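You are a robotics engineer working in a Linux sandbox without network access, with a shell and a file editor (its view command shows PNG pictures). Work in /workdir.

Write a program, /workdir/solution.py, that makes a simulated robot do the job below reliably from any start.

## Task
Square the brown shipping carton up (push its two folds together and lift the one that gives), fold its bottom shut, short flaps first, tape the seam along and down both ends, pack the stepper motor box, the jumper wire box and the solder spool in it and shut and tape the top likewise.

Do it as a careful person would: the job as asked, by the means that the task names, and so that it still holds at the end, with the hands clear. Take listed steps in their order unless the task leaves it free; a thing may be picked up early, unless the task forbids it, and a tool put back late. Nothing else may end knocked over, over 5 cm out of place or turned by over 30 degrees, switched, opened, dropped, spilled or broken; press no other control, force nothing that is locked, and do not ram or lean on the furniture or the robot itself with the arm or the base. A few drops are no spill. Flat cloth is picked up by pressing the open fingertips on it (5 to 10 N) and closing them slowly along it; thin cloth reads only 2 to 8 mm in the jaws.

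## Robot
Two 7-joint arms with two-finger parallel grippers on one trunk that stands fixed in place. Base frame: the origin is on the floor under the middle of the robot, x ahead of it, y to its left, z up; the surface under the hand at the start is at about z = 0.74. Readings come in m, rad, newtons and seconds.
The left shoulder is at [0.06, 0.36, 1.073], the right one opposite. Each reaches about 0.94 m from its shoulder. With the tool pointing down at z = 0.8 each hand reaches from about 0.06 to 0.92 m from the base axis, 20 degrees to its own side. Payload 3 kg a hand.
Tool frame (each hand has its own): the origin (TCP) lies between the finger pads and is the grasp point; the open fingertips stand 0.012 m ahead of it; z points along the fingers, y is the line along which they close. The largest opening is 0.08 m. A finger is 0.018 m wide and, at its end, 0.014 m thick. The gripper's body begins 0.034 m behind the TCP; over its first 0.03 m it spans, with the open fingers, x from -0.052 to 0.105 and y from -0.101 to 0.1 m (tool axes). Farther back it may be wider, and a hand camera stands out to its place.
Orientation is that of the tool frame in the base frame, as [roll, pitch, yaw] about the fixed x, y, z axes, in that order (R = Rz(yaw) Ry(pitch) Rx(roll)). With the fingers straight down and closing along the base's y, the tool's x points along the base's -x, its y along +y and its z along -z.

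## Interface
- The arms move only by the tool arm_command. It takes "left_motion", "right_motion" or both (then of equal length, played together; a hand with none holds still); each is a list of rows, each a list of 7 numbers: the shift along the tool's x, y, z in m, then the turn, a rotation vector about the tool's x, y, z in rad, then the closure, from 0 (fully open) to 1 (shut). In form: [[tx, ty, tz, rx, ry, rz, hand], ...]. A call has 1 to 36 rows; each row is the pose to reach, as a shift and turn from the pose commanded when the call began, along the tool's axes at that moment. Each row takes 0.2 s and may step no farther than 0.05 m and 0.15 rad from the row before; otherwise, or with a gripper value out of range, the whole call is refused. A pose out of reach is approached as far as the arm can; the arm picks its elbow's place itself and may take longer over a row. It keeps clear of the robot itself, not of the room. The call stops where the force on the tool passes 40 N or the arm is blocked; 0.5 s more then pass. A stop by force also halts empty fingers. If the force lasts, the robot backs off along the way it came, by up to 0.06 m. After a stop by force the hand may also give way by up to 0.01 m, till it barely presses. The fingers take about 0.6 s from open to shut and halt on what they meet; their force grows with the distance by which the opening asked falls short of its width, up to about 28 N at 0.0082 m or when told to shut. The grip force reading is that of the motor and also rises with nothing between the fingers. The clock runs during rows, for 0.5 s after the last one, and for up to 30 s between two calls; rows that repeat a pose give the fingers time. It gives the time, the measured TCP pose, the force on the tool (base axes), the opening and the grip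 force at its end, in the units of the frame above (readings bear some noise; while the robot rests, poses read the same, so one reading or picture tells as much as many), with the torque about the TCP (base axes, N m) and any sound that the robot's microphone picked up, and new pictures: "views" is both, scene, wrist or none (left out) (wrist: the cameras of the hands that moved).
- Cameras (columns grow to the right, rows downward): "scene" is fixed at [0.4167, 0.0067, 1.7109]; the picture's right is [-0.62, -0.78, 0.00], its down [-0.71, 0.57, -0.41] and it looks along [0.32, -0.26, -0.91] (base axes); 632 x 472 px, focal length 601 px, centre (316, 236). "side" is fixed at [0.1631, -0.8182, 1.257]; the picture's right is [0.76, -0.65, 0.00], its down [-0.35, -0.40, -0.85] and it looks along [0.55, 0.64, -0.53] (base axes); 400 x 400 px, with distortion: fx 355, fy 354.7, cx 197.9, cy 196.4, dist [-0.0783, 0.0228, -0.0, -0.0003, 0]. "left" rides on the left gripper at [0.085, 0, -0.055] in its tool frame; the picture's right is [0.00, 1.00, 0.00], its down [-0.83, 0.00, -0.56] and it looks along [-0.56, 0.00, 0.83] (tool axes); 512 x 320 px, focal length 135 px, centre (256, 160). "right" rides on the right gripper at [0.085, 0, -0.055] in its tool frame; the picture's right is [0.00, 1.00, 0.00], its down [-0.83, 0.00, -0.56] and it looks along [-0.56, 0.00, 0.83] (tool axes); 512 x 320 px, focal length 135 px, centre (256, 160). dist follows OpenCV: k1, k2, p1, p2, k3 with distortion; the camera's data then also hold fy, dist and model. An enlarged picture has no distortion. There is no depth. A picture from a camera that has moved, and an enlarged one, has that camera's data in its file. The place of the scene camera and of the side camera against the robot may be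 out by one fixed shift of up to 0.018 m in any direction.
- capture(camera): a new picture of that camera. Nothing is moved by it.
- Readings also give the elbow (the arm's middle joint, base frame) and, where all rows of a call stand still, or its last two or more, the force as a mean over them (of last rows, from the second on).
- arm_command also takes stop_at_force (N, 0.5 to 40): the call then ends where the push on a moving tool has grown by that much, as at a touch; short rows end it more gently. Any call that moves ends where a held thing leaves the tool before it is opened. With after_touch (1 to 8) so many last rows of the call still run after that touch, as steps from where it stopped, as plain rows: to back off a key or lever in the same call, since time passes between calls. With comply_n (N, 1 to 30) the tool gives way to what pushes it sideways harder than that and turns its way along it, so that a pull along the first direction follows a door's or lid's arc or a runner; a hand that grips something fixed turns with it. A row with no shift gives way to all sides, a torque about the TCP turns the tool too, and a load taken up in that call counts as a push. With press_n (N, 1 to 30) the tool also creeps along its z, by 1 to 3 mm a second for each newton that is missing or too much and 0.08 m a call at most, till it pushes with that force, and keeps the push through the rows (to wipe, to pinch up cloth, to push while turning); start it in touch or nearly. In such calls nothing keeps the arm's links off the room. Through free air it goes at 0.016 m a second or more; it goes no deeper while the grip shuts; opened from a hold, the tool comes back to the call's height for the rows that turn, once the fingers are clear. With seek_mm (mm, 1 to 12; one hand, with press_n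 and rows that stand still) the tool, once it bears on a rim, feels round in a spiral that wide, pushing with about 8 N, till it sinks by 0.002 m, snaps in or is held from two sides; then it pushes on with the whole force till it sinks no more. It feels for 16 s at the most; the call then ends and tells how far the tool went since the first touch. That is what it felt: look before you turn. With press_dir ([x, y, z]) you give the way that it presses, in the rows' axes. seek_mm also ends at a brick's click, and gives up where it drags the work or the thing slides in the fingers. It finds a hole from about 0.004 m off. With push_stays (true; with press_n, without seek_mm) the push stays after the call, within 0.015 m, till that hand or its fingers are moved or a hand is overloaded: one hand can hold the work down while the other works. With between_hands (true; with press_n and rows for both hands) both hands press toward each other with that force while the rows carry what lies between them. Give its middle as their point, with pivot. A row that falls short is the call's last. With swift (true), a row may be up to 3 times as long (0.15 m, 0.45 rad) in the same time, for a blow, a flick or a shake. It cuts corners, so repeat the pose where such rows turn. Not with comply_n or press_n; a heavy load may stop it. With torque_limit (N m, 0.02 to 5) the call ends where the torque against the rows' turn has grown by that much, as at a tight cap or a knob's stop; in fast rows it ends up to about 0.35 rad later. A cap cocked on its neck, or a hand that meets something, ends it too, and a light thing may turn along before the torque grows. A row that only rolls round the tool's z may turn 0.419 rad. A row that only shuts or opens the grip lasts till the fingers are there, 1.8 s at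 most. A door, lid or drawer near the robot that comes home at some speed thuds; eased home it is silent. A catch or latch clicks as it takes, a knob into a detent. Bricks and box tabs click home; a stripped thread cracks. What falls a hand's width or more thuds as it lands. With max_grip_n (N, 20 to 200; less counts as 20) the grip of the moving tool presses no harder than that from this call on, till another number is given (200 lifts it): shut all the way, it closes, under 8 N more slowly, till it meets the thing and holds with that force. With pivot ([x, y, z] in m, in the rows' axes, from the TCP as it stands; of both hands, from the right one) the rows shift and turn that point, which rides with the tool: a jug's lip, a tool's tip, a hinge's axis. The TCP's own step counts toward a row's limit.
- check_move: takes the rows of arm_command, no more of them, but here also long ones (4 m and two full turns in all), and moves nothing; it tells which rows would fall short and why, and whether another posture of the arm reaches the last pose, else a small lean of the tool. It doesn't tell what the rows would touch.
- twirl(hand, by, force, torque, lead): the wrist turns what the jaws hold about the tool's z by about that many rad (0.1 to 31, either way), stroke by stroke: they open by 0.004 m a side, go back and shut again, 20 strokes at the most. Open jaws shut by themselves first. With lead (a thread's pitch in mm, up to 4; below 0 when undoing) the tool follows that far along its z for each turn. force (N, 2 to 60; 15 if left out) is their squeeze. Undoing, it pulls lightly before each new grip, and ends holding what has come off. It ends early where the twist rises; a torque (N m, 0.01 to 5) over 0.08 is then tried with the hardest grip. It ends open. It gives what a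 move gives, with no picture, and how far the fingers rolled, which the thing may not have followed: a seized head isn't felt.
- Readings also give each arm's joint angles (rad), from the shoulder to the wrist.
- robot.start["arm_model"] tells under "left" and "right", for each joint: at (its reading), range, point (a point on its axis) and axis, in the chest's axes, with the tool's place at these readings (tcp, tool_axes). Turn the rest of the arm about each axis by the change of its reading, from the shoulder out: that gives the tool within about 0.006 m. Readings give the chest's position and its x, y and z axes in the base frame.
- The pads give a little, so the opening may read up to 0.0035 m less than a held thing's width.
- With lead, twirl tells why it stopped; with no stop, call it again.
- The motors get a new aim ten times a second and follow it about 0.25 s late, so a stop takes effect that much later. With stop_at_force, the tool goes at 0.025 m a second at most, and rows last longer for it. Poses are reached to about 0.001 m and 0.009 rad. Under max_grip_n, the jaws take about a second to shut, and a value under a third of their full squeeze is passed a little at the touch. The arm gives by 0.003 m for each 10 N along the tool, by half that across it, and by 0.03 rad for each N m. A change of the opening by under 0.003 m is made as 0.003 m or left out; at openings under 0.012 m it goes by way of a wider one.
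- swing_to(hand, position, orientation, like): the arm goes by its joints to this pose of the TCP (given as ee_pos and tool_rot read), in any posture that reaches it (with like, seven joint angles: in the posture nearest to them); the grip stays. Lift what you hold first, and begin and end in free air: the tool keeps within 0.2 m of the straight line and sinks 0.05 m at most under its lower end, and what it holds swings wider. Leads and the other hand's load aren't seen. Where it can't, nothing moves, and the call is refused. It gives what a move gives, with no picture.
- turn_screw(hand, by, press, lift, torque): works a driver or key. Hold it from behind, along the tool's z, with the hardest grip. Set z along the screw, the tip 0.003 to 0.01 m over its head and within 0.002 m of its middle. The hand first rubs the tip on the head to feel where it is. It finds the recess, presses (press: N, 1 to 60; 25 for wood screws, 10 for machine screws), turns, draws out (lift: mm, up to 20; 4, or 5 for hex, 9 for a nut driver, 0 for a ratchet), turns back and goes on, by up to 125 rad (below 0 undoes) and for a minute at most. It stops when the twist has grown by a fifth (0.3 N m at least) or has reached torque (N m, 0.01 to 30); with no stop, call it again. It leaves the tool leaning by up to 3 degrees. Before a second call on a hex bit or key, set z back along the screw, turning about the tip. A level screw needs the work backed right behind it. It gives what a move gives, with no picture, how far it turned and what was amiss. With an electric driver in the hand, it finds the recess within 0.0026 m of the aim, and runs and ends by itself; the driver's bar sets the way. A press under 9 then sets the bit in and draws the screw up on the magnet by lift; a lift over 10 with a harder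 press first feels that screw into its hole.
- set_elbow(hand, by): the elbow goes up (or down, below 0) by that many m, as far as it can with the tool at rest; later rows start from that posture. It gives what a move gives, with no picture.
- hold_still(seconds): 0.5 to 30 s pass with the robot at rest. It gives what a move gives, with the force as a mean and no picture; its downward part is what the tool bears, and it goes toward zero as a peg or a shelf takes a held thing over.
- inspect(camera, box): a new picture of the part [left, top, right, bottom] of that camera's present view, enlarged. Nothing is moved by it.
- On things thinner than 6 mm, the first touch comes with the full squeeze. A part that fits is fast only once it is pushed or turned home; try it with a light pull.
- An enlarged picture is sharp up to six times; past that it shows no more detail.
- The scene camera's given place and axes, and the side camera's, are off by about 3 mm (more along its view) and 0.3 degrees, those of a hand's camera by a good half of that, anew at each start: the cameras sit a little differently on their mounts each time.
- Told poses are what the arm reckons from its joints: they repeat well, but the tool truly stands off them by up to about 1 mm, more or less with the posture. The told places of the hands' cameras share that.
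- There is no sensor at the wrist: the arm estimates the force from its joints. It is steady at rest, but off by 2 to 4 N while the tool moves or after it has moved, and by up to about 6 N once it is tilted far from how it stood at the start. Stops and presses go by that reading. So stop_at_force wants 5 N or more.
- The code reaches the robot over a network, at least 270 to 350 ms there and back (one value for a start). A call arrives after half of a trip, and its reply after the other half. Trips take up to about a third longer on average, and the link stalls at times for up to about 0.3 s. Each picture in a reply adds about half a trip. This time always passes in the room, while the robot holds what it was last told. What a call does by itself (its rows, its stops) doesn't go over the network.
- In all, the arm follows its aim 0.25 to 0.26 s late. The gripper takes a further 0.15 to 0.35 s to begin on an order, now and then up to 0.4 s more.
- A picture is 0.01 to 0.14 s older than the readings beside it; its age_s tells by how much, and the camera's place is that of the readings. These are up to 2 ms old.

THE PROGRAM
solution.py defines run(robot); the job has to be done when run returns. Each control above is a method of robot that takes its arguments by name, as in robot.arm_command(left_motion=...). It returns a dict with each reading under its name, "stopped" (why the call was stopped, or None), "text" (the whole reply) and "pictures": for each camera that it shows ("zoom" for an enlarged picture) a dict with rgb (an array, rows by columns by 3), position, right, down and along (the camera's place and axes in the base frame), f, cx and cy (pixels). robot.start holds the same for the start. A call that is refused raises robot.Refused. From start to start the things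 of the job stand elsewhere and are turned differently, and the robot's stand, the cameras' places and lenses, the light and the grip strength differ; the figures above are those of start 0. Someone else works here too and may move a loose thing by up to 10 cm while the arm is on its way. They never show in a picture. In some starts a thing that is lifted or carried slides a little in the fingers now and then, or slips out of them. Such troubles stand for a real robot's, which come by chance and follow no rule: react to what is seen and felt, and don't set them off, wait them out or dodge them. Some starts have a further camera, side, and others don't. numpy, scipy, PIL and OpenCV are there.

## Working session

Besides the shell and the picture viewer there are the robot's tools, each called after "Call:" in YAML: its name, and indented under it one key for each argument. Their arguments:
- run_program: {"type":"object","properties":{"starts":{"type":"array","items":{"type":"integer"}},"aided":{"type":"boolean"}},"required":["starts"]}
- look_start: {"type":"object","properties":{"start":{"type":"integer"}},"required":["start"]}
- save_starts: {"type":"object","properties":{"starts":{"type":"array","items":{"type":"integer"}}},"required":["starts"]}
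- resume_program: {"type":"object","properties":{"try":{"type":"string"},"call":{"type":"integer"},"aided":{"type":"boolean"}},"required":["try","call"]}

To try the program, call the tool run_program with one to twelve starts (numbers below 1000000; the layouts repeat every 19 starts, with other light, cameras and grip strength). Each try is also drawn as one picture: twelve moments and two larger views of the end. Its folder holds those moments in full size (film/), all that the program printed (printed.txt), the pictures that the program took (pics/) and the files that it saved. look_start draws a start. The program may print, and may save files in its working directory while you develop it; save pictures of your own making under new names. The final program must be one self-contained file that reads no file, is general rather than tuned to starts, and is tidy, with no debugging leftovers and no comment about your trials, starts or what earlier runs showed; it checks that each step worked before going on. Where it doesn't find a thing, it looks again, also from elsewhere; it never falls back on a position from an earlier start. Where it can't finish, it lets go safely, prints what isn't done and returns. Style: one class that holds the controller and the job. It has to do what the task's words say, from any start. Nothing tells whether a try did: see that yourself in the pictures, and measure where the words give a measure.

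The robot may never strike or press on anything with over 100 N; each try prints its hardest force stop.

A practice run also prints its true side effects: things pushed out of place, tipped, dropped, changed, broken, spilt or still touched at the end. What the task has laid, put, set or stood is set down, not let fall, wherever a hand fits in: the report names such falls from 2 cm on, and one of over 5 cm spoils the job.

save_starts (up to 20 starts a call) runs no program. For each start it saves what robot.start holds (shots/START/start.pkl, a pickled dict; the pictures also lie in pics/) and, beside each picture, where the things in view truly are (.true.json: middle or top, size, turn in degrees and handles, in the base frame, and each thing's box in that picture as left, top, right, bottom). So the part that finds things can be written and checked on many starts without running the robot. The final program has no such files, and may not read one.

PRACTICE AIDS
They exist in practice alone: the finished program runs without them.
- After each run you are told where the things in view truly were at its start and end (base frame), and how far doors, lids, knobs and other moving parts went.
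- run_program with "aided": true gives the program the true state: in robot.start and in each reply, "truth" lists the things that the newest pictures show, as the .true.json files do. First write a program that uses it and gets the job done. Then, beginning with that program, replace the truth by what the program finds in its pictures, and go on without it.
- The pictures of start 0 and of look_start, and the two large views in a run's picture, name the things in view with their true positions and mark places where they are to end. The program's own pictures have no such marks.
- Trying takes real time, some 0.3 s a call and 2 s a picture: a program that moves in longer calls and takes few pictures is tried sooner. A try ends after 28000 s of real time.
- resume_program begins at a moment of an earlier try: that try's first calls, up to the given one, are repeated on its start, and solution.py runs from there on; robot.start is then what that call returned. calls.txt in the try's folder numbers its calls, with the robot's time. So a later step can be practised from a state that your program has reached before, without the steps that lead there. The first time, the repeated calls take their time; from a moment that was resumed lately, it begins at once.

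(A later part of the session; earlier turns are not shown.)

```bash
cd /workdir; cat src/4_steps.py
```

```text
    # ------------------------------------------------------------------ the flat carton

    def drag_flat(self, centre, goal):
        """Slides the flat carton to the goal under the right hand's open fingertips."""
        press, end = centre + Z * 0.019, goal + Z * 0.019
        self.move(right=(press + Z * 0.15, down(0), 0))
        self.confirm()
        self.move(right=[(press + Z * 0.04,), (press + Z * 0.012, None, None, 0.07), (press, None, None, 0.015)])
        self.move(right=[(end,), (end + Z * 0.12, None, None, 0.15)], speed=0.08)

    def turn_flat(self, centre, angle):
        """Slides and turns the flat carton along its path under both hands' fingertips."""
        path = flat_path(centre, angle)
        middle = (path[0][1] + path[-1][1]) / 2

        def hands(place, turn, height):
            return [(place + rot(Z, turn - middle) @ Y * side * 0.1 + Z * height, down(turn - middle - side * 90), 0.7)
                    for side in SIDES.values()]

        self.move_both([hands(*path[0], 0.15), hands(*path[0], 0.09)])
        self.confirm()
        self.move_both(paced(0.1, hands(*path[0], 0.031)) + paced(0.015, hands(*path[0], 0.0195)))
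        self.move_both([hands(*pose, 0.0195) for pose in path[1:]], speed=0.1)
        self.move_both([hands(*path[-1], 0.15)])

    def square_up(self, centre, angle, risen=0):
        """Pushes the two folds together, lifts the right one and bends the creases past square.

        centre is that of the carton when flat, risen the angle by which its short walls stand already.
        """
        u = rot(Z, angle) @ X
        across = np.cross(Z, u)
        fixed = centre + u * FLAT_LENGTH / 2
        crease = fixed - u * 0.22
        upright = frame(-Z, u), frame(-Z, -u)

        def beside(clear, height):
            return [(centre + side * u * (FLAT_LENGTH / 2 + clear) + Z * height, axes, 0.3)
                    for side, axes in zip(SIDES.values(), upright)]

        def hands(wall, push=0.0):
            give = u * push / 2400
            tilt = rot(across, np.interp(wall, [20, 45], [0, 22]))
            room = max(0, 0.019 - 0.068 * cos(wall) / sin(wall)) + max(0, wall - 112) * 0.0012
            stop = fixed + u * (0.018 + room) - give + Z * 0.003 + tilt @ (Z * TIP - u * FINGER_WIDTH / 2)
            lean = rot(across, np.interp(wall, [55, 105], [0, 35]))
            fold = crease - u * (0.15 * cos(wall) + CARD * sin(wall)) + give + Z * (CARD + WIDTH * sin(wall))
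            depth = np.interp(wall, [30, 80], [0.005, 0.017])
            return (stop, tilt @ upright[0]), (fold + lean @ (Z * (TIP - depth) - u * FINGER_WIDTH / 2), lean @ upright[1])

        if risen:
            for clear, height in ((0.04, 0.15), (0.03, 0)):
                self.move_both([[(tcp + side * u * clear + Z * height, axes, 0.3)
                                 for side, (tcp, axes) in zip(SIDES.values(), hands(risen))]])
        else:
            self.move_both([beside(0.025, 0.15), beside(0.025, 0.08)])
            self.confirm()
            self.move_both([beside(0.025, 0.04)] + paced(0.05, beside(0.025, 0.015), beside(0.007, 0.015)))
            self.move_both([hands(2, 28)], speed=0.02)
            self.move_both([hands(wall, 28) for wall in range(3, 12)], speed=0.04)
        self.move_both([hands(wall, max(2, 28 * (12 / wall) ** 1.6)) for wall in range(min(max(12, risen), 60), 61, 2)], speed=0.05)
        self.move_both([hands(wall) for wall in (*range(63, 114, 3), *range(114, 135, 2))], speed=0.08)
        self.call('hold_still', seconds=2)
        self.move(right=[(hands(wall)[1][0] + Z * 0.0006 * (134 - wall),) for wall in range(134, 85, -4)], speed=0.1)
        self.move(left=self.shifted('left', u * 0.04 + Z * 0.2) + (upright[0],),
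                  right=self.shifted('right', Z * 0.04 - u * 0.09) + (upright[1],))

    # ------------------------------------------------------------------ turning the carton

    def roll_over(self, centre, yaw, half, hold, goal, last_yaw, swing, lean, by=90):
        """Takes the carton between both hands and rolls it away from the robot, by a quarter turn or less.

        half is half its size between the hands, hold the point pressed as seen from its centre,
        goal where that centre is set down and swing the height that it needs on the way.
        """
        def hands(middle, part, clear):
            axes = rot(Z, yaw + (last_yaw - yaw) * part) @ rot(Y, 90 - by + by * part)
            poses = []
            for side in SIDES.values():
                tool = frame(-side * Y * cos(lean) + X * sin(lean), -X)
                tcp = touching(hold + side * Y * (half + clear), side * Y, tool, 0.55)
                poses.append((middle + axes @ tcp, axes @ tool, 0.55))
            return poses

        high = [np.r_[point[:2], TABLE + swing] for point in (centre, goal)]
        self.move_both([hands(centre + Z * 0.1, 0, 0.07)])
        self.confirm()
        self.move_both([hands(centre, 0, 0.025)])
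        free = self.force('left') - self.force('right')
        self.move_both([hands(centre, 0, -0.004)], speed=0.04)
        if (self.force('left') - self.force('right') - free) @ rot(Z, yaw) @ Y < 6:
            raise RuntimeError('the carton is not between the hands')
        self.move_both([hands(high[0], 0, -0.004)], speed=0.1)
        self.move_both([hands(high[0] + (high[1] - high[0]) * part, part, -0.004) for part in np.linspace(0, 1, 14)[1:]]
                       + [hands(goal + Z * 0.012, 1, -0.004)], speed=0.15)
        self.move_both([hands(goal, 1, -0.004), hands(goal, 1, 0.006)], speed=0.03)
        self.move_both([hands(goal, 1, 0.04), hands(goal + Z * 0.1, 1, 0.07)])

    def swivel(self, centre, yaw, rim, goal):
        """Lifts the carton by its short flaps, which holds it square, and sets it down at the goal, turned for the work."""
        def hands(part, height, closure):
            turn, middle = yaw + (STATION_YAW - yaw) * part, centre + (goal - centre) * part
            return [(middle + rot(Z, turn) @ (side * (X * LENGTH / 2 + Y * 0.012)) + Z * (rim - TABLE + height),
                     down(turn - side * 90, -5), closure) for side in SIDES.values()]

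        self.move(**{hand: self.turning(hand, pose[0], yaw - SIDES[hand] * 90, -5) for hand, pose in zip(SIDES, hands(0, 0.14, 0))})
        self.confirm()
        self.move_both([hands(0, 0.1, 0.4), hands(0, 0.056, 0.4)], speed=0.12)
        self.move_both([hands(0, 0.056, 1)] * 2, max_grip_n=20)
        self.move_both([hands(part, 0.066, 1) for part in np.linspace(0, 1, 12)], speed=0.1)
        self.move_both([hands(1, 0.056, 1)], speed=0.03)
        self.move_both([hands(1, 0.056, 0.6)] * 4 + [hands(1, 0.14, 0.6)])
        self.carton = goal, STATION_YAW

    # ------------------------------------------------------------------ flaps

    def fold_short_flaps(self, centre, yaw, rim):
        """Pushes both short flaps in, and so far down that they stay level.

        The open hands straddle the end walls, askew so as to fit between the long flaps. Their inner fingers do the work.
        """
        def hands(inward, height, lean=5):
            poses = []
            for side in SIDES.values():
                tool = rot(Z, yaw) @ rot(Y, side * lean) @ rot(X, -side * 10) @ down(-32 - side * 90)
                pad = np.array([side * (LENGTH / 2 - inward), 0, rim - TABLE - CARD + height])
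                poses.append((centre + rot(Z, yaw) @ pad - tool @ (Z * TIP - Y * OPENING / 2), tool, 0))
            return poses

        self.move(**{hand: self.turning(hand, pose[0], yaw - 32 - SIDES[hand] * 90, -10) + [pose]
                     for hand, pose in zip(SIDES, hands(-0.04, 0.11, -10))})
        self.confirm()
        self.move_both([hands(-0.04, 0.05, -6)], speed=0.12)
        self.move_both([hands(-0.02, 0.05, -3), hands(0.005, 0.045, 0), hands(0.03, 0.033), hands(0.035, 0)], speed=0.06)
        self.move_both([hands(0.033, -0.02), hands(0.025, -0.031), hands(0.017, -0.035)], speed=0.03)
        self.call('hold_still', seconds=5)
        self.move_both([hands(0.033, -0.02), hands(0.03, 0.02), hands(0.015, 0.12)], speed=0.15)

    def on_long_flaps(self, centre, yaw, rim, angle, reach, tool, face, push=0.0, closure=0.0):
        """Both hands on the outer (face 1) or inner (face -1) faces of the long flaps."""
        axes = rot(Z, yaw)
        poses = []
        for side in SIDES.values():
            along = Z * cos(angle) - side * Y * sin(angle)
            normal = face * (side * Y * cos(angle) + Z * sin(angle))
            point = side * Y * WIDTH / 2 + Z * (rim - TABLE) + along * reach + normal * (CARD / 2 - push / STIFFNESS)
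            poses.append((centre + axes @ touching(point, normal, tool(side), closure), axes @ tool(side), closure))
        return poses

    def spread_long_flaps(self, centre, yaw, rim):
        """Bends both long flaps outwards, so that a hand fits into the carton."""
        def hands(angle, reach=0.06, push=0.0):
            return self.on_long_flaps(centre, yaw, rim, angle, reach, lambda side: down(-side * 90, -20), -1, push)

        self.move_both([hands(9, 0.14)])
        self.confirm()
        self.move_both([hands(17, 0.058)])
        self.move_both([hands(angle, 0.056, 5) for angle in range(0, -111, -10)], speed=0.08)
        self.move_both([hands(-70), hands(-35), hands(-25, 0.14)], speed=0.15)

    def fold_long_flaps(self, centre, yaw, rim, first):
        """Pushes both long flaps from the angle first until they lie shut."""
        def hands(angle, push=0.0):
            pitch = np.interp(angle, [60, 90], [60, 55])
            reach = np.interp(angle, [0, 30, 60, 90], [0.06, 0.055, 0.045, 0.04])
            return self.on_long_flaps(centre, yaw, rim, angle, reach, lambda side: down(side * 90, pitch), 1, push)

        self.move_both([[(p + Z * 0.1, axes, closure) for p, axes, closure in hands(first, -130)]])
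        self.confirm()
        self.move_both([hands(first, -70)])
        self.move_both([hands(angle, 3) for angle in np.linspace(first, 30, 10)], speed=0.07)
        self.move_both([hands(angle, 8) for angle in range(40, 91, 10)], speed=0.06)
        self.move_both([hands(90, -130), [(p + Z * 0.1,) for p, _, _ in hands(10, -130)]], speed=0.15)

    def hold_flaps_shut(self, centre, yaw, rim):
        """The left hand presses both long flaps shut at the carton's near end."""
        axes = down(yaw, -8)
        tcp = touching(centre + rot(Z, yaw) @ X * -0.09 + Z * (rim - TABLE + CARD / 2), Z, axes, 0)
        self.move(left=(tcp + Z * 0.11, axes, 0))
        self.confirm()
        self.move(left=(tcp + Z * 0.055,))
        self.move(left=[(tcp + Z * height, None, closure) for height, closure in (
            (0.042, 0.15), (0.032, 0.3), (0.02, 0.4), (-0.005, 0.45))], speed=0.035)

    # ------------------------------------------------------------------ tape

    def slide_gun(self, place, goals, yaw, lean):
        """Presses the right hand's fingertips on the side of the gun's roll and draws it along the goals."""
        press = touching(Z * 0.052, Z, down(yaw, lean), 0.55)
        self.move(right=self.turning('right', place + press + Z * 0.2, yaw, lean) + [(place + press + Z * 0.08, None, 0.55)])
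        place = place + self.confirm(['right'], 0.02)
        self.move(right=[(place + press + Z * 0.015, None, None, 0.08), (place + press, None, None, 0.015)])
        self.move(right=[(goal + press,) for goal in goals], speed=0.08)
        self.move(right=self.shifted('right', Z * 0.15))
        self.gun = goals[-1], self.gun[1]

    def steer_gun(self, place, yaw):
        """Grips the handle of the gun that lies on its plate, and turns it on the table."""
        backwards = 0 if -80 < yaw < 180 else 180
        turns = np.linspace(hand_yaw('right', yaw + backwards), GUN_YAW + backwards, 13)
        self.move(right=self.turning('right', gun_grip(place, yaw) + Z * 0.13, turns[0]))
        place = place + self.confirm(['right'], 0.02)
        self.move(right=[(gun_grip(place, yaw) + Z * 0.04, None, 0.2), (gun_grip(place, yaw), None, None, 0.06)])
        self.move(right=[(None, None, 1)] * 2, max_grip_n=20)
        self.move(right=[(gun_grip(place, turn - backwards), down(turn)) for turn in turns], turn=0.5)
        self.release('right', 0.2)
        self.move(right=self.shifted('right', Z * 0.12))
        self.gun = place, GUN_YAW

    def topple_gun(self, place, yaw, turn):
        """Pinches the roll of the gun that stands on edge, draws it into the open and lays it over onto its plate."""
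        def hand(angle, height=0.108):
            tilt = rot(np.cross(Z, plate), angle)
            return CLEARING - plate * 0.051 + tilt @ (Z * height - plate * 0.029), tilt @ down(GUN_YAW)

        first = 30 + wrap(yaw - 30, 180)
        plate = rot(Z, yaw - first + GUN_YAW + turn) @ X
        outward = (place - SHOULDER * [1, -1, 1]) * (X + Y)
        reach_out = rot(np.cross(outward, Z), np.interp(np.linalg.norm(outward), [0.76, 0.87], [0, 30]))
        self.move(right=self.turning('right', place + Z * 0.26 - unit(outward) * 0.05, first)[:-1]
                  + [(place + Z * 0.108 + reach_out @ Z * 0.152, reach_out @ down(first))])
        place = place + self.confirm(['right'], 0.02)
        self.move(right=[(place + Z * 0.108 + reach_out @ Z * 0.05,), (place + Z * 0.108, None, None, 0.06)])
        self.move(right=[(None, None, 1)] * 2, max_grip_n=20)
        self.move(right=[hand(angle) for angle in range(0, 46, 9)], speed=0.07, turn=0.5)
        self.release('right', 0)
        self.move(right=[hand(45, 0.17) + (None, 0.06), hand(0, 0.23)])
        self.gun = CLEARING, yaw - first + GUN_YAW

    def flip_gun(self, place, yaw):
        """Hangs the gun that lies plate up from its tail, and lays it down the other way."""
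        tail = place + rot(Z, yaw) @ np.array([-0.167, 0.029, 0.029])
        first = 30 + wrap(yaw - 30, 180)
        self.move(right=self.turning('right', tail + Z * 0.2, first))
        tail = tail + self.confirm(['right'], 0.02)
        self.move(right=[(tail + Z * 0.04, None, 0.2), (tail, None, None, 0.06)])
        self.move(right=[(None, None, 1)] * 2, max_grip_n=20)
        self.move(right=[((tail + place) / 2 + Z * 0.2,), (place + Z * 0.32,)], speed=0.1)
        self.lay_hanging_gun(-round(cos(yaw - first)))

    def lay_hanging_gun(self, way):
        """Lays down the gun that hangs by its tail, trailing its nose. That ends away from the robot (way 1) or towards it."""
        def hand(along, height, lean=0.0):
            return CLEARING + rot(Z, GUN_YAW) @ X * way * along + Z * height, down(GUN_YAW, -way * lean)

        self.move(right=hand(0.05, 0.32), speed=0.1, turn=0.5)
        self.move(right=[(None, None, 1)] * 2, max_grip_n=200)
        self.move(right=[hand(0.05, 0.32, 28), hand(0.05, 0.283, 28), hand(-0.05, 0.245, 20), hand(-0.14, 0.15),
                         hand(-0.173, 0.045), hand(-0.175, 0.029) + (None, 0.03)], speed=0.08, turn=0.4)
        self.release('right', 0.2)
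        self.move(right=self.shifted('right', Z * 0.15))
        self.gun = CLEARING, GUN_YAW + 90 - 90 * way

    def take_gun(self):
        """Looks at the gun from close by, grips its handle and lifts it."""
        above = gun_grip(*self.gun) + Z * 0.13
        self.move(right=(above, down(self.gun[1]), 0))
        place, yaw, turn = self.find_gun(['right'])
        grip = gun_grip(place, yaw)
        if turn or np.linalg.norm(grip + Z * 0.13 - self.aim['right'][0]) > 0.02:
            raise RuntimeError('the tape gun has been moved')
        self.gun_home = self.gun_home or self.gun
        self.move(right=[(grip + Z * 0.03, down(yaw, GUN_LEAN), 0.2),
                         (grip + Z * 0.008, None, None, 0.06), (grip, None, None, 0.02)])
        self.seize('right', 200)
        self.carry('right', [(grip + Z * 0.02, None, None, 0.05), (grip + Z * 0.07, None, None, 0.12)])

    def carry_gun(self, path):
        """Carries the gun and makes sure that it has not slid: its handle has to darken the top of the hand's picture."""
        self.carry('right', path)
        green = self.call('capture', camera='right')['pictures']['right']['rgb'][..., 1]
        rows, columns = green.shape
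        if np.median(green[:rows // 2, columns * 2 // 5:columns * 3 // 5]) > green.mean() / 3:
            self.carry('right', self.gun_off_carton(0.14) + [(GUN_WAY + Z * 0.12,), (None, down(GUN_YAW))])
            self.lay_hanging_gun(1)
            raise RuntimeError('the tape gun has slid in the fingers')

    def gun_off_carton(self, room=0.04):
        """Waypoints that take the hanging gun off the carton, wherever its roller is."""
        (centre, yaw), (tcp, axes) = self.carton, self.aim['right']
        roller = tcp + axes @ down(0, GUN_LEAN).T @ (GUN_ROLLER - GUN_GRIP)
        along, aside, height = (roller - centre) @ rot(Z, yaw)
        out, clear = rot(Z, yaw) @ X * np.sign(along) * 0.02, RIM_BOTTOM_UP - TABLE + room
        return [(tcp + out, None, None, 0.06), (tcp + out + Z * max(0, clear - height),),
                gun_pose(centre, yaw, np.clip(along, -0.05, 0.05), clear, 0, aside=-0.23)] * bool(aside > -0.18)

    def put_gun_back(self):
        grip, axes = gun_grip(*self.gun_home), down(self.gun_home[1], GUN_LEAN)
        hanging = self.gun_off_carton() + [(GUN_WAY,), (GUN_WAY, axes)] if self.aim['right'][1][2, 2] > -0.9 else []
        self.carry('right', hanging + [(grip + Z * 0.07, axes), (grip + Z * 0.015, None, None, 0.06), (grip, None, None, 0.025)])
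        self.release('right', 0.2)
        self.move(right=self.shifted('right', Z * 0.12))
        self.gun = self.gun_home

    def steady_carton(self, top, yaw):
        """The left hand makes way for the gun and presses on the carton's edge instead."""
        axes = rot(Z, yaw)
        tool = axes @ down(-90, -35)
        edge = touching(top + axes @ np.array([0.02, WIDTH / 2 - 0.015, 0]), Z, tool, 0)
        self.move(left=[self.shifted('left', Z * 0.04 - axes @ X * 0.02), (top + axes @ np.array([-0.1, 0.14, 0.08]),),
                        (edge + axes @ Y * 0.06 + Z * 0.05, tool, 0), (edge + Z * 0.012,)])
        self.move(left=(edge - Z * 0.006,), speed=0.03)

    def run_tape(self, centre, yaw, rim):
        """Rolls tape up the far wall, along the seam and down the near wall, and cuts it there.

        The seam counts as taped if the tape was heard to run all the way in one piece.
        """
        top = centre + Z * (rim - TABLE + CARD / 2)
        end, radius, gun = (LENGTH + CARD) / 2, ROLLER_RADIUS, partial(gun_pose, top, yaw)
        wall = end + radius

        def roll(*poses, speed=0.03):
            self.heard = ''
            self.move(right=[gun(*pose) for pose in poses], speed=speed, turn=0.25)
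            return self.heard

        def sag():
            """How far the roller has sunk, told by how far the gun has twisted the jaws apart."""
            return 5 * max(0, self.gap('right') - gap - 0.0006)

        self.carry_gun([(GUN_WAY,), (GUN_WAY, gun(0, 0, 0)[1]), gun(0.05, 0.03, 0, aside=-0.2)])
        self.carry_gun([gun(wall + 0.023, 0.03, 16) + (None, 0.12), gun(wall + 0.018, -TAIL, 16)])
        weight, gap = self.force('right')[2], self.gap('right')
        if 'rip' not in roll((wall, -TAIL, 16), (wall, -TAIL, 16, -5), (wall, -0.018, 16, -8)):
            roll((wall + 0.012, -0.018, 16), speed=0.06)
            raise RuntimeError('the tape does not take hold')
        seam = roll((wall, -0.004, 16, -5), (end + 0.002, 0.004, 17), (end, radius, 18), (end - 0.022, radius, 20))
        if self.gap('right') > gap + 0.0017:
            raise RuntimeError("the roller has caught on the carton's edge")
        seam += roll((end - 0.022, radius - 0.002, 20))
        gun = partial(gun, shorter=np.clip((7 + weight - self.force('right')[2]) / STIFFNESS, -0.004, 0.003))
        seam += roll((end - 0.022, radius - 0.002, 20), speed=0.02)
        self.steady_carton(top, yaw)
        seam += roll((0.03, 0.008, 28), (0.04 - end, 0.007, 42), (-end, 0.007, 58), speed=0.07)
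        seam += roll((-end - 0.008, 0.006, 60), (-wall - 0.004, 0.001, 66), (-wall - 0.004, -0.004, 72))
        for wind in (3, 6, 9):
            seam += roll((-wall, -0.009, 73, wind), (-wall, -0.017, 73, wind + 1))
            if 'rip' in roll((-wall, sag() - TAIL, 73, wind + 3)):
                self.taped = rim if seam.count('rip') > 3 and 'snap' not in seam else None
                break
            roll((-wall - 0.006, sag() - TAIL, 73), (-wall - 0.006, -0.009, 73), speed=0.06)
        low = sag() - TAIL
        roll((-wall, low, 60, 2), (-wall, low + 0.002, 48, 2))
        for out, tilt in ((0.006, 38), (0.004, 30), (0.002, 22)):
            if 'snap' in roll((-end - out, low + 0.007, tilt)):
                break
```

```bash
cd /workdir; cat src/1_sight.py src/2_control.py
```

```text
def block(xs, ys, zs):
    return np.array(list(product(xs, ys, zs)), float)


def disc(x, y, z, radius):
    return np.array([(x + radius * cos(angle), y + radius * sin(angle), z) for angle in range(0, 360, 15)])


def drum(x, y, radius):
    return np.r_[disc(x, y, -0.024, radius), disc(x, y, 0.024, radius)]


def placed(layers, x, y, yaw, height=0.0):
    """A model is a list of layers, each a colour and the convex parts that show it. This puts one on the table."""
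    axes = rot(Z, yaw)
    return [(colour, [part @ axes.T + (x, y, TABLE + height) for part in parts]) for colour, parts in layers]


HANDLE, ROLL = block((-0.183, -0.063), (-0.04, -0.018), (-0.0155, 0.0155)), drum(0, 0, 0.055)
NOSE = np.r_[drum(0.11, -0.0595, 0.012), drum(0.025, -0.02, 0.02)]
PLATE = np.array([(x, y, -0.028) for x, y in ((-0.071, -0.047), (-0.071, 0.014), (0.06, 0.012), (0.124, -0.044), (0.119, -0.053))])
HIDDEN_BY = np.empty((0, 3))                                    # in a list of parts: those after it hide those before it
LOOKS = {
    JUMPER: [('dark green', [block((-0.0525, 0.0525), (-0.024, 0.024), (0, 0.03))]),
             ('mint', [block((-0.0525, -0.0265), (-0.024, 0.024), [0.03])])],
    SPOOL: [('blue', [np.r_[disc(0, 0, 0.03, 0.027)[[k - 1, k]], disc(0, 0, 0.03, 0.02)[[k - 1, k]]] for k in range(24)]),
            ('pale', [disc(0, 0, 0.03, 0.0195)])],
    STEPPER: [('mint', [block((-0.025, -0.012), (-0.028, 0.028), [0.048])]),
              ('green', [block((-0.025, 0.025), (-0.028, 0.028), (0.036, 0.048)), HIDDEN_BY,
                         block((-0.012, 0.025), (-0.028, 0.028), [0.048])]),
              ('pale', [block((-0.025, 0.025), (-0.028, 0.028), [0.048])])],
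    FLAT: [('brown', [block((-FLAT_LENGTH / 2, FLAT_LENGTH / 2), (-FLAT_WIDTH / 2, FLAT_WIDTH / 2), (0.002, 0.009))])],
    ON_END: [('brown', [block((-0.126, 0.053), (-0.078, 0.078), (0, 0.226))])]}

# From close by the things lie in the hand's shadow, where only their hues tell.
HUES = {JUMPER: LOOKS[JUMPER][:1], SPOOL: LOOKS[SPOOL][:1], STEPPER: LOOKS[STEPPER][1:2]}


def first_steps(name):
    return (0.015, 0.015, 6) if name == FLAT else (0.006, 0.006, 8 * (name != SPOOL))


def resting_gun(x, y, yaw, turn, pitch, height):
    """The tape gun, turned about its handle from lying on its plate."""
    parts = [HANDLE, ROLL, HIDDEN_BY, PLATE] if turn == 180 else [HANDLE, ROLL, NOSE]
    parts = [part @ (rot(Y, -pitch) @ rot(X, turn)).T for part in parts]
    return placed([('red', parts[:1]), ('warm', parts)], x, y, yaw, height)


def lying_carton(x, y, yaw, wall):
    """The carton on its long side, its short walls raised by this angle; x, y are the middle of that side."""
    section = [(end * LENGTH / 2 - up * WIDTH * cos(wall), up * (CARD + WIDTH * abs(sin(wall))))
               for end, up in product((-1, 1), (0, 1))]
    return placed([('brown', [np.array([(u, side * FLAT_WIDTH / 2, z) for u, z in section for side in (-1, 1)])])], x, y, yaw)


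def standing_carton(rim, x, y, yaw, skew, short, long):
    """The carton with its upper flaps turned in by these angles."""
    half = np.array([LENGTH, WIDTH]) / 2
    parts = [block((-half[0], half[0]), (-half[1], half[1]), [0])] * (rim == RIM_UPRIGHT)
    for side, (axis, angle, hinge) in product((-1, 1), ((0, short, rim - CARD), (1, long, rim))):
        faces, width = half[axis] + np.array([-CARD, CARD]) / 2, half[1 - axis] + CARD / 2
        wall = block(side * faces, (-width, width), (0, hinge - TABLE))
        flap = np.array([(side * (face - reach * sin(angle)), end * (width - CARD), hinge - TABLE + reach * cos(angle))
                         for face, reach, end in product(faces, (0, FLAP), (-1, 1))])
        parts += [part[:, [axis, 1 - axis, 2]] for part in (wall, flap)]
    return placed([('brown', [part + np.outer(part[:, 1] * sin(skew), X) for part in parts])], x, y, yaw)


def project(camera, points):
    offset = points - camera['position']
    depth = np.maximum(offset @ camera['along'], 0.005)[..., None]
    return offset @ np.transpose([camera['right'], camera['down']]) / depth * camera['f'] + (camera['cx'], camera['cy'])


def back_project(camera, pixel, height):
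    ray = np.array([(pixel[0] - camera['cx']) / camera['f'], (pixel[1] - camera['cy']) / camera['f'], 1])
    ray = ray @ np.array([camera['right'], camera['down'], camera['along']])
    return camera['position'] + ray * (height - camera['position'][2]) / ray[2]


def silhouette(view, parts):
    mask, shade = np.zeros(view['rgb'].shape[:2], np.uint8), 1
    for part in parts:
        if len(part):
            corners = np.clip(project(view, part) - 0.5, -9000, 9000) * 16
            cv2.fillConvexPoly(mask, cv2.convexHull(corners.astype(np.int32)), shade, shift=4)
        else:
            shade = 0
    return mask


def tints(picture):
    """The logarithms of red to green, of blue to green and of the brightness."""
    light = np.log(cv2.GaussianBlur(picture['rgb'].astype(np.float32), (0, 0), 0.8) + 4)
    return np.dstack([light[..., 0] - light[..., 1], light[..., 2] - light[..., 1], light.mean(axis=2)])


def colour_cast(picture):
    """The tint in which a camera shows the grey table."""
    points = block(np.arange(0.42, 0.79, 0.01), np.arange(-0.6, 0.24, 0.01), [TABLE])
    pixels = project(picture, points).astype(int)
    pixels = pixels[(pixels >= 0).all(axis=1) & (pixels < picture['rgb'].shape[1::-1]).all(axis=1)]
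    samples = tints(picture)[pixels[:, 1], pixels[:, 0]]
    samples = samples[samples[:, 2] > np.median(samples[:, 2]) - 0.8]
    warmth = samples[:, 0] - samples[:, 1]
    return np.median(samples[abs(warmth - np.percentile(warmth, 30)) < 0.08], axis=0) * [1, 1, 0]


def colour_maps(picture, cast, scale):
    """For each colour a map from -1 (not it) to 1; scale is the size of a pixel on the things."""
    red, blue, light = cv2.split(tints(picture) - np.float32(cast))
    coarse = cv2.resize(np.uint8(light * 40), None, fx=scale / 0.006, fy=scale / 0.006, interpolation=cv2.INTER_AREA)
    light -= cv2.resize(cv2.medianBlur(coarse, 27).astype(np.float32) + 0.5, light.shape[::-1]) / 40
    green, pale = (-red - 0.14) / 0.12, (light - 0.13) / 0.12
    mint = np.minimum(green, (light + 0.3) / 0.25)
    maps = {'brown': np.minimum.reduce([(-blue - 0.2 * red - 0.112) / 0.07, red / 0.06, (0.65 - red) / 0.15]),
            'red': (red + 0.6 * blue - 0.35) / 0.25, 'warm': (red - 0.16) / 0.12,
            'green': green, 'mint': mint, 'pale': np.maximum(pale, mint),
            'dark green': np.maximum(green, (-light - 0.75) / 0.3), 'blue': np.minimum(blue - red - 0.25, blue - 0.18) / 0.2}
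    return {colour: cv2.GaussianBlur(np.clip(values, -1, 1), (0, 0), max(0.6, 0.0008 / scale)) for colour, values in maps.items()}


def match(views, layers):
    """The area of the right colour that a model covers in the views, less that of the wrong one."""
    total = 0.0
    for view, (colour, parts) in product(views, layers):
        mask = silhouette(view, parts)
        total += cv2.mean(view[colour], mask)[0] * cv2.countNonZero(mask) * view['scale'] ** 2
    return total


def likeness(views, layers):
    """From 0 to 1, how well a model's layers agree with the patches of their colours, as far as they are in sight."""
    shares = []
    for colour, parts in layers:
        common, union, seen = 0, 1e-6, 0
        for view in views:
            inside = silhouette(view, parts) > 0
            near = cv2.distanceTransform(np.uint8(~inside), cv2.DIST_L2, 3) < 0.2 * np.sqrt(inside.sum())
            common += np.sum(inside & (view[colour] > 0)) * view['scale'] ** 2
            union += np.sum(inside & (view[colour] < 0) | near & (view[colour] > 0)) * view['scale'] ** 2
            seen = max(seen, np.sum(inside & (view[colour] != 0)) / (np.sum(inside) + 20))
        shares.append(common / union * min(1, seen / 0.35))
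    return np.prod(shares) ** (1 / len(shares))


def fit(views, model, guess, steps):
    """The model's parameters that match the views best, sought from a guess; those with no step stay."""
    guess, steps = np.array(guess, float), np.diag(steps)[np.flatnonzero(steps)]
    for size in (1, 0.3):
        simplex = np.vstack([np.zeros(len(steps)), np.eye(len(steps))]) * size
        guess = guess + minimize(lambda change: -match(views, model(*(guess + change @ steps))), simplex[0], method='Nelder-Mead',
                                 options={'initial_simplex': simplex, 'xatol': 0.03, 'fatol': 1, 'maxfev': 300}).x @ steps
    return guess


class CartonPacker:
    """Controller and job. A waypoint is (position, axes, closure, speed); None or nothing keeps a part."""

    def __init__(self, robot):
        self.robot = robot
        self.reading = robot.start
        self.aim = {hand: self.pose(hand) for hand in SIDES}
        self.closure = {hand: 1 - self.gap(hand) / OPENING for hand in SIDES}
        self.loaded, self.heard = set(), ''                     # the hands that hold a thing; the sounds so far
        self.cameras, self.views = {}, []
        self.sought, self.found, self.screens = None, None, ()  # the model fitted last, its parameters, what hides it
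        self.flat = self.lying = self.carton = None             # the carton's last known pose in each of its states
        self.gun = self.gun_home = self.taped = None            # taped is the rim whose seam was done last
        self.items, self.flat_lane = {}, []                     # the things still to pack; the room that the flat carton needs
        self.taken = self.brought = None                        # the last grasp; the thing carried to the carton last

    # ------------------------------------------------------------------ controller

    def call(self, control, **arguments):
        reply = getattr(self.robot, control)(**arguments)
        if 'left_ee_pos' in reply:
            self.reading = reply
        self.heard += ''.join(line for line in reply['text'].split('\n') if line.startswith('heard'))
        return reply

    def pose(self, hand):
        angles = self.reading[hand + '_tool_rot']
        return np.array(self.reading[hand + '_ee_pos']), Rotation.from_euler('xyz', angles).as_matrix()

    def gap(self, hand):
        return self.reading[hand + '_finger_gap']

    def force(self, hand):
        return np.array(self.reading[hand + '_force'])

    def rows(self, paths, speed, turn):
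        """Cuts the hands' paths into rows of equal timing."""
        now = {hand: (*self.aim[hand], self.closure[hand]) for hand in paths}
        rows = {hand: [] for hand in paths}
        for index in range(max(map(len, paths.values()))):
            steps, goals = 1, {}
            for hand, path in paths.items():
                given = (*path[min(index, len(path) - 1)], None, None, None)
                goal = tuple(old if new is None else new for old, new in zip(now[hand], given))
                twist = Rotation.from_matrix(now[hand][1].T @ goal[1]).as_rotvec()
                length = np.linalg.norm(goal[0] - now[hand][0]) / min(0.2 * (given[3] or speed), 0.049)
                steps = max(steps, int(np.ceil(max(length, np.linalg.norm(twist) / min(0.2 * turn, 0.148)) - 0.001)))
                goals[hand] = goal, twist
            for hand, (goal, twist) in goals.items():
                position, axes, _ = now[hand]
                for part in np.arange(1, steps + 1) / steps:
                    turned = axes @ Rotation.from_rotvec(twist * part).as_matrix()
                    rows[hand].append((position + (goal[0] - position) * part, turned, goal[2]))
                now[hand] = goal
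        return rows

    def move(self, left=None, right=None, speed=0.24, turn=0.74, may_stop=False, **options):
        """Moves through waypoints. Tells whether it got there; a stop raises unless may_stop."""
        paths = {hand: path if isinstance(path, list) else [path]
                 for hand, path in (('left', left), ('right', right)) if path is not None}
        rows = self.rows(paths, speed, turn)
        for first in range(0, max(map(len, rows.values())), 36):
            motions = {}
            for hand in paths:
                origin, base = self.aim[hand]
                motions[hand + '_motion'] = [
                    np.r_[base.T @ (position - origin), Rotation.from_matrix(base.T @ axes).as_rotvec(),
                          np.clip(closure, 0, 1)].tolist() for position, axes, closure in rows[hand][first:first + 36]]
            reply = self.call('arm_command', **motions, **options)
            for hand in paths:
                position, axes, self.closure[hand] = rows[hand][first:first + 36][-1]
                self.aim[hand] = position, axes
            self.loaded -= {hand for hand in paths if 'left the tool' in (reply['stopped'] or '')}
            short = [hand for hand in paths if 'out of reach' in reply['text'] and not self.has_arrived(hand)]
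            self.aim.update({hand: self.pose(hand) for hand in (SIDES if reply['stopped'] else short)})
            if (reply['stopped'] or short) and may_stop:
                return False
            if reply['stopped'] or short:
                raise RuntimeError(f'a move was cut short ({reply["stopped"] or "a pose is out of reach"})')
        return True

    def has_arrived(self, hand):
        position, axes = (np.linalg.norm(told - aimed) for told, aimed in zip(self.pose(hand), self.aim[hand]))
        return position < 0.004 and axes < 0.04

    def move_both(self, pairs, **options):
        return self.move([pair[0] for pair in pairs], [pair[1] for pair in pairs], **options)

    def move_hand(self, hand, path, **options):
        return self.move(**{hand: path}, **options)

    def shifted(self, hand, shift):
        return (self.aim[hand][0] + shift,)

    def seize(self, hand, force):
        self.move_hand(hand, [(None, None, 1)] * 2, max_grip_n=force)
        self.loaded.add(hand)

    def release(self, hand, closure):
        self.loaded.discard(hand)
        self.move_hand(hand, [(None, None, closure)] * 2)

    def holds(self, hand):
        return hand in self.loaded and self.gap(hand) > 0.012

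    def carry(self, hand, path):
        """Moves a hand that holds a thing, and makes sure that the thing comes along."""
        if self.holds(hand):
            self.move_hand(hand, path)
        if not self.holds(hand):
            raise RuntimeError('the thing is no longer in the fingers')

    def swing(self, hand, position, axes, like):
        angles = Rotation.from_matrix(axes).as_euler('xyz')
        reply = self.call('swing_to', hand=hand, position=position.tolist(), orientation=angles.tolist(), like=like)
        self.aim[hand] = position, axes
        if reply['stopped']:
            self.aim = {hand: self.pose(hand) for hand in SIDES}
            raise RuntimeError(f'a swing was cut short ({reply["stopped"]})')

    def go_home(self, *hands):
        """Takes hands that are in free air back beside the work, in the arms' usual posture."""
        hands = [hand for hand in hands or SIDES if np.linalg.norm(self.aim[hand][0] - HOME[hand]) > 0.005]
        if hands:
            self.move(**{hand: ((self.aim[hand][0] + HOME[hand]) / 2 * (X + Y) + max(self.aim[hand][0][2], 1.03) * Z, None, 0)
                         for hand in hands})
        for hand in hands:
            try:
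                self.swing(hand, HOME[hand], down(0), POSTURE[hand])
            except self.robot.Refused:
                self.move_hand(hand, self.turning(hand, HOME[hand], 0))

    def reach_in(self, hand, path):
        """Moves one hand while the other makes room for it."""
        self.move(**{name: path if name == hand else (HOME[name] + Y * side * 0.2,) for name, side in SIDES.items()})

    def yaw(self, hand):
        closing = self.aim[hand][1] @ Y
        return hand_yaw(hand, np.degrees(np.arctan2(-closing[0], closing[1])))

    def turning(self, hand, position, yaw, lean=0.0, first_lean=0.0, start=None):
        """Waypoints to a pose with the fingers down, turning the way that the wrist allows."""
        start, first, last = self.aim[hand][0] if start is None else start, self.yaw(hand), hand_yaw(hand, yaw)
        parts = np.linspace(0, 1, 2 + int(abs(last - first) / 60))[1:]
        return [(start + (position - start) * part, down(first + (last - first) * part, first_lean + (lean - first_lean) * part))
                for part in parts]
```

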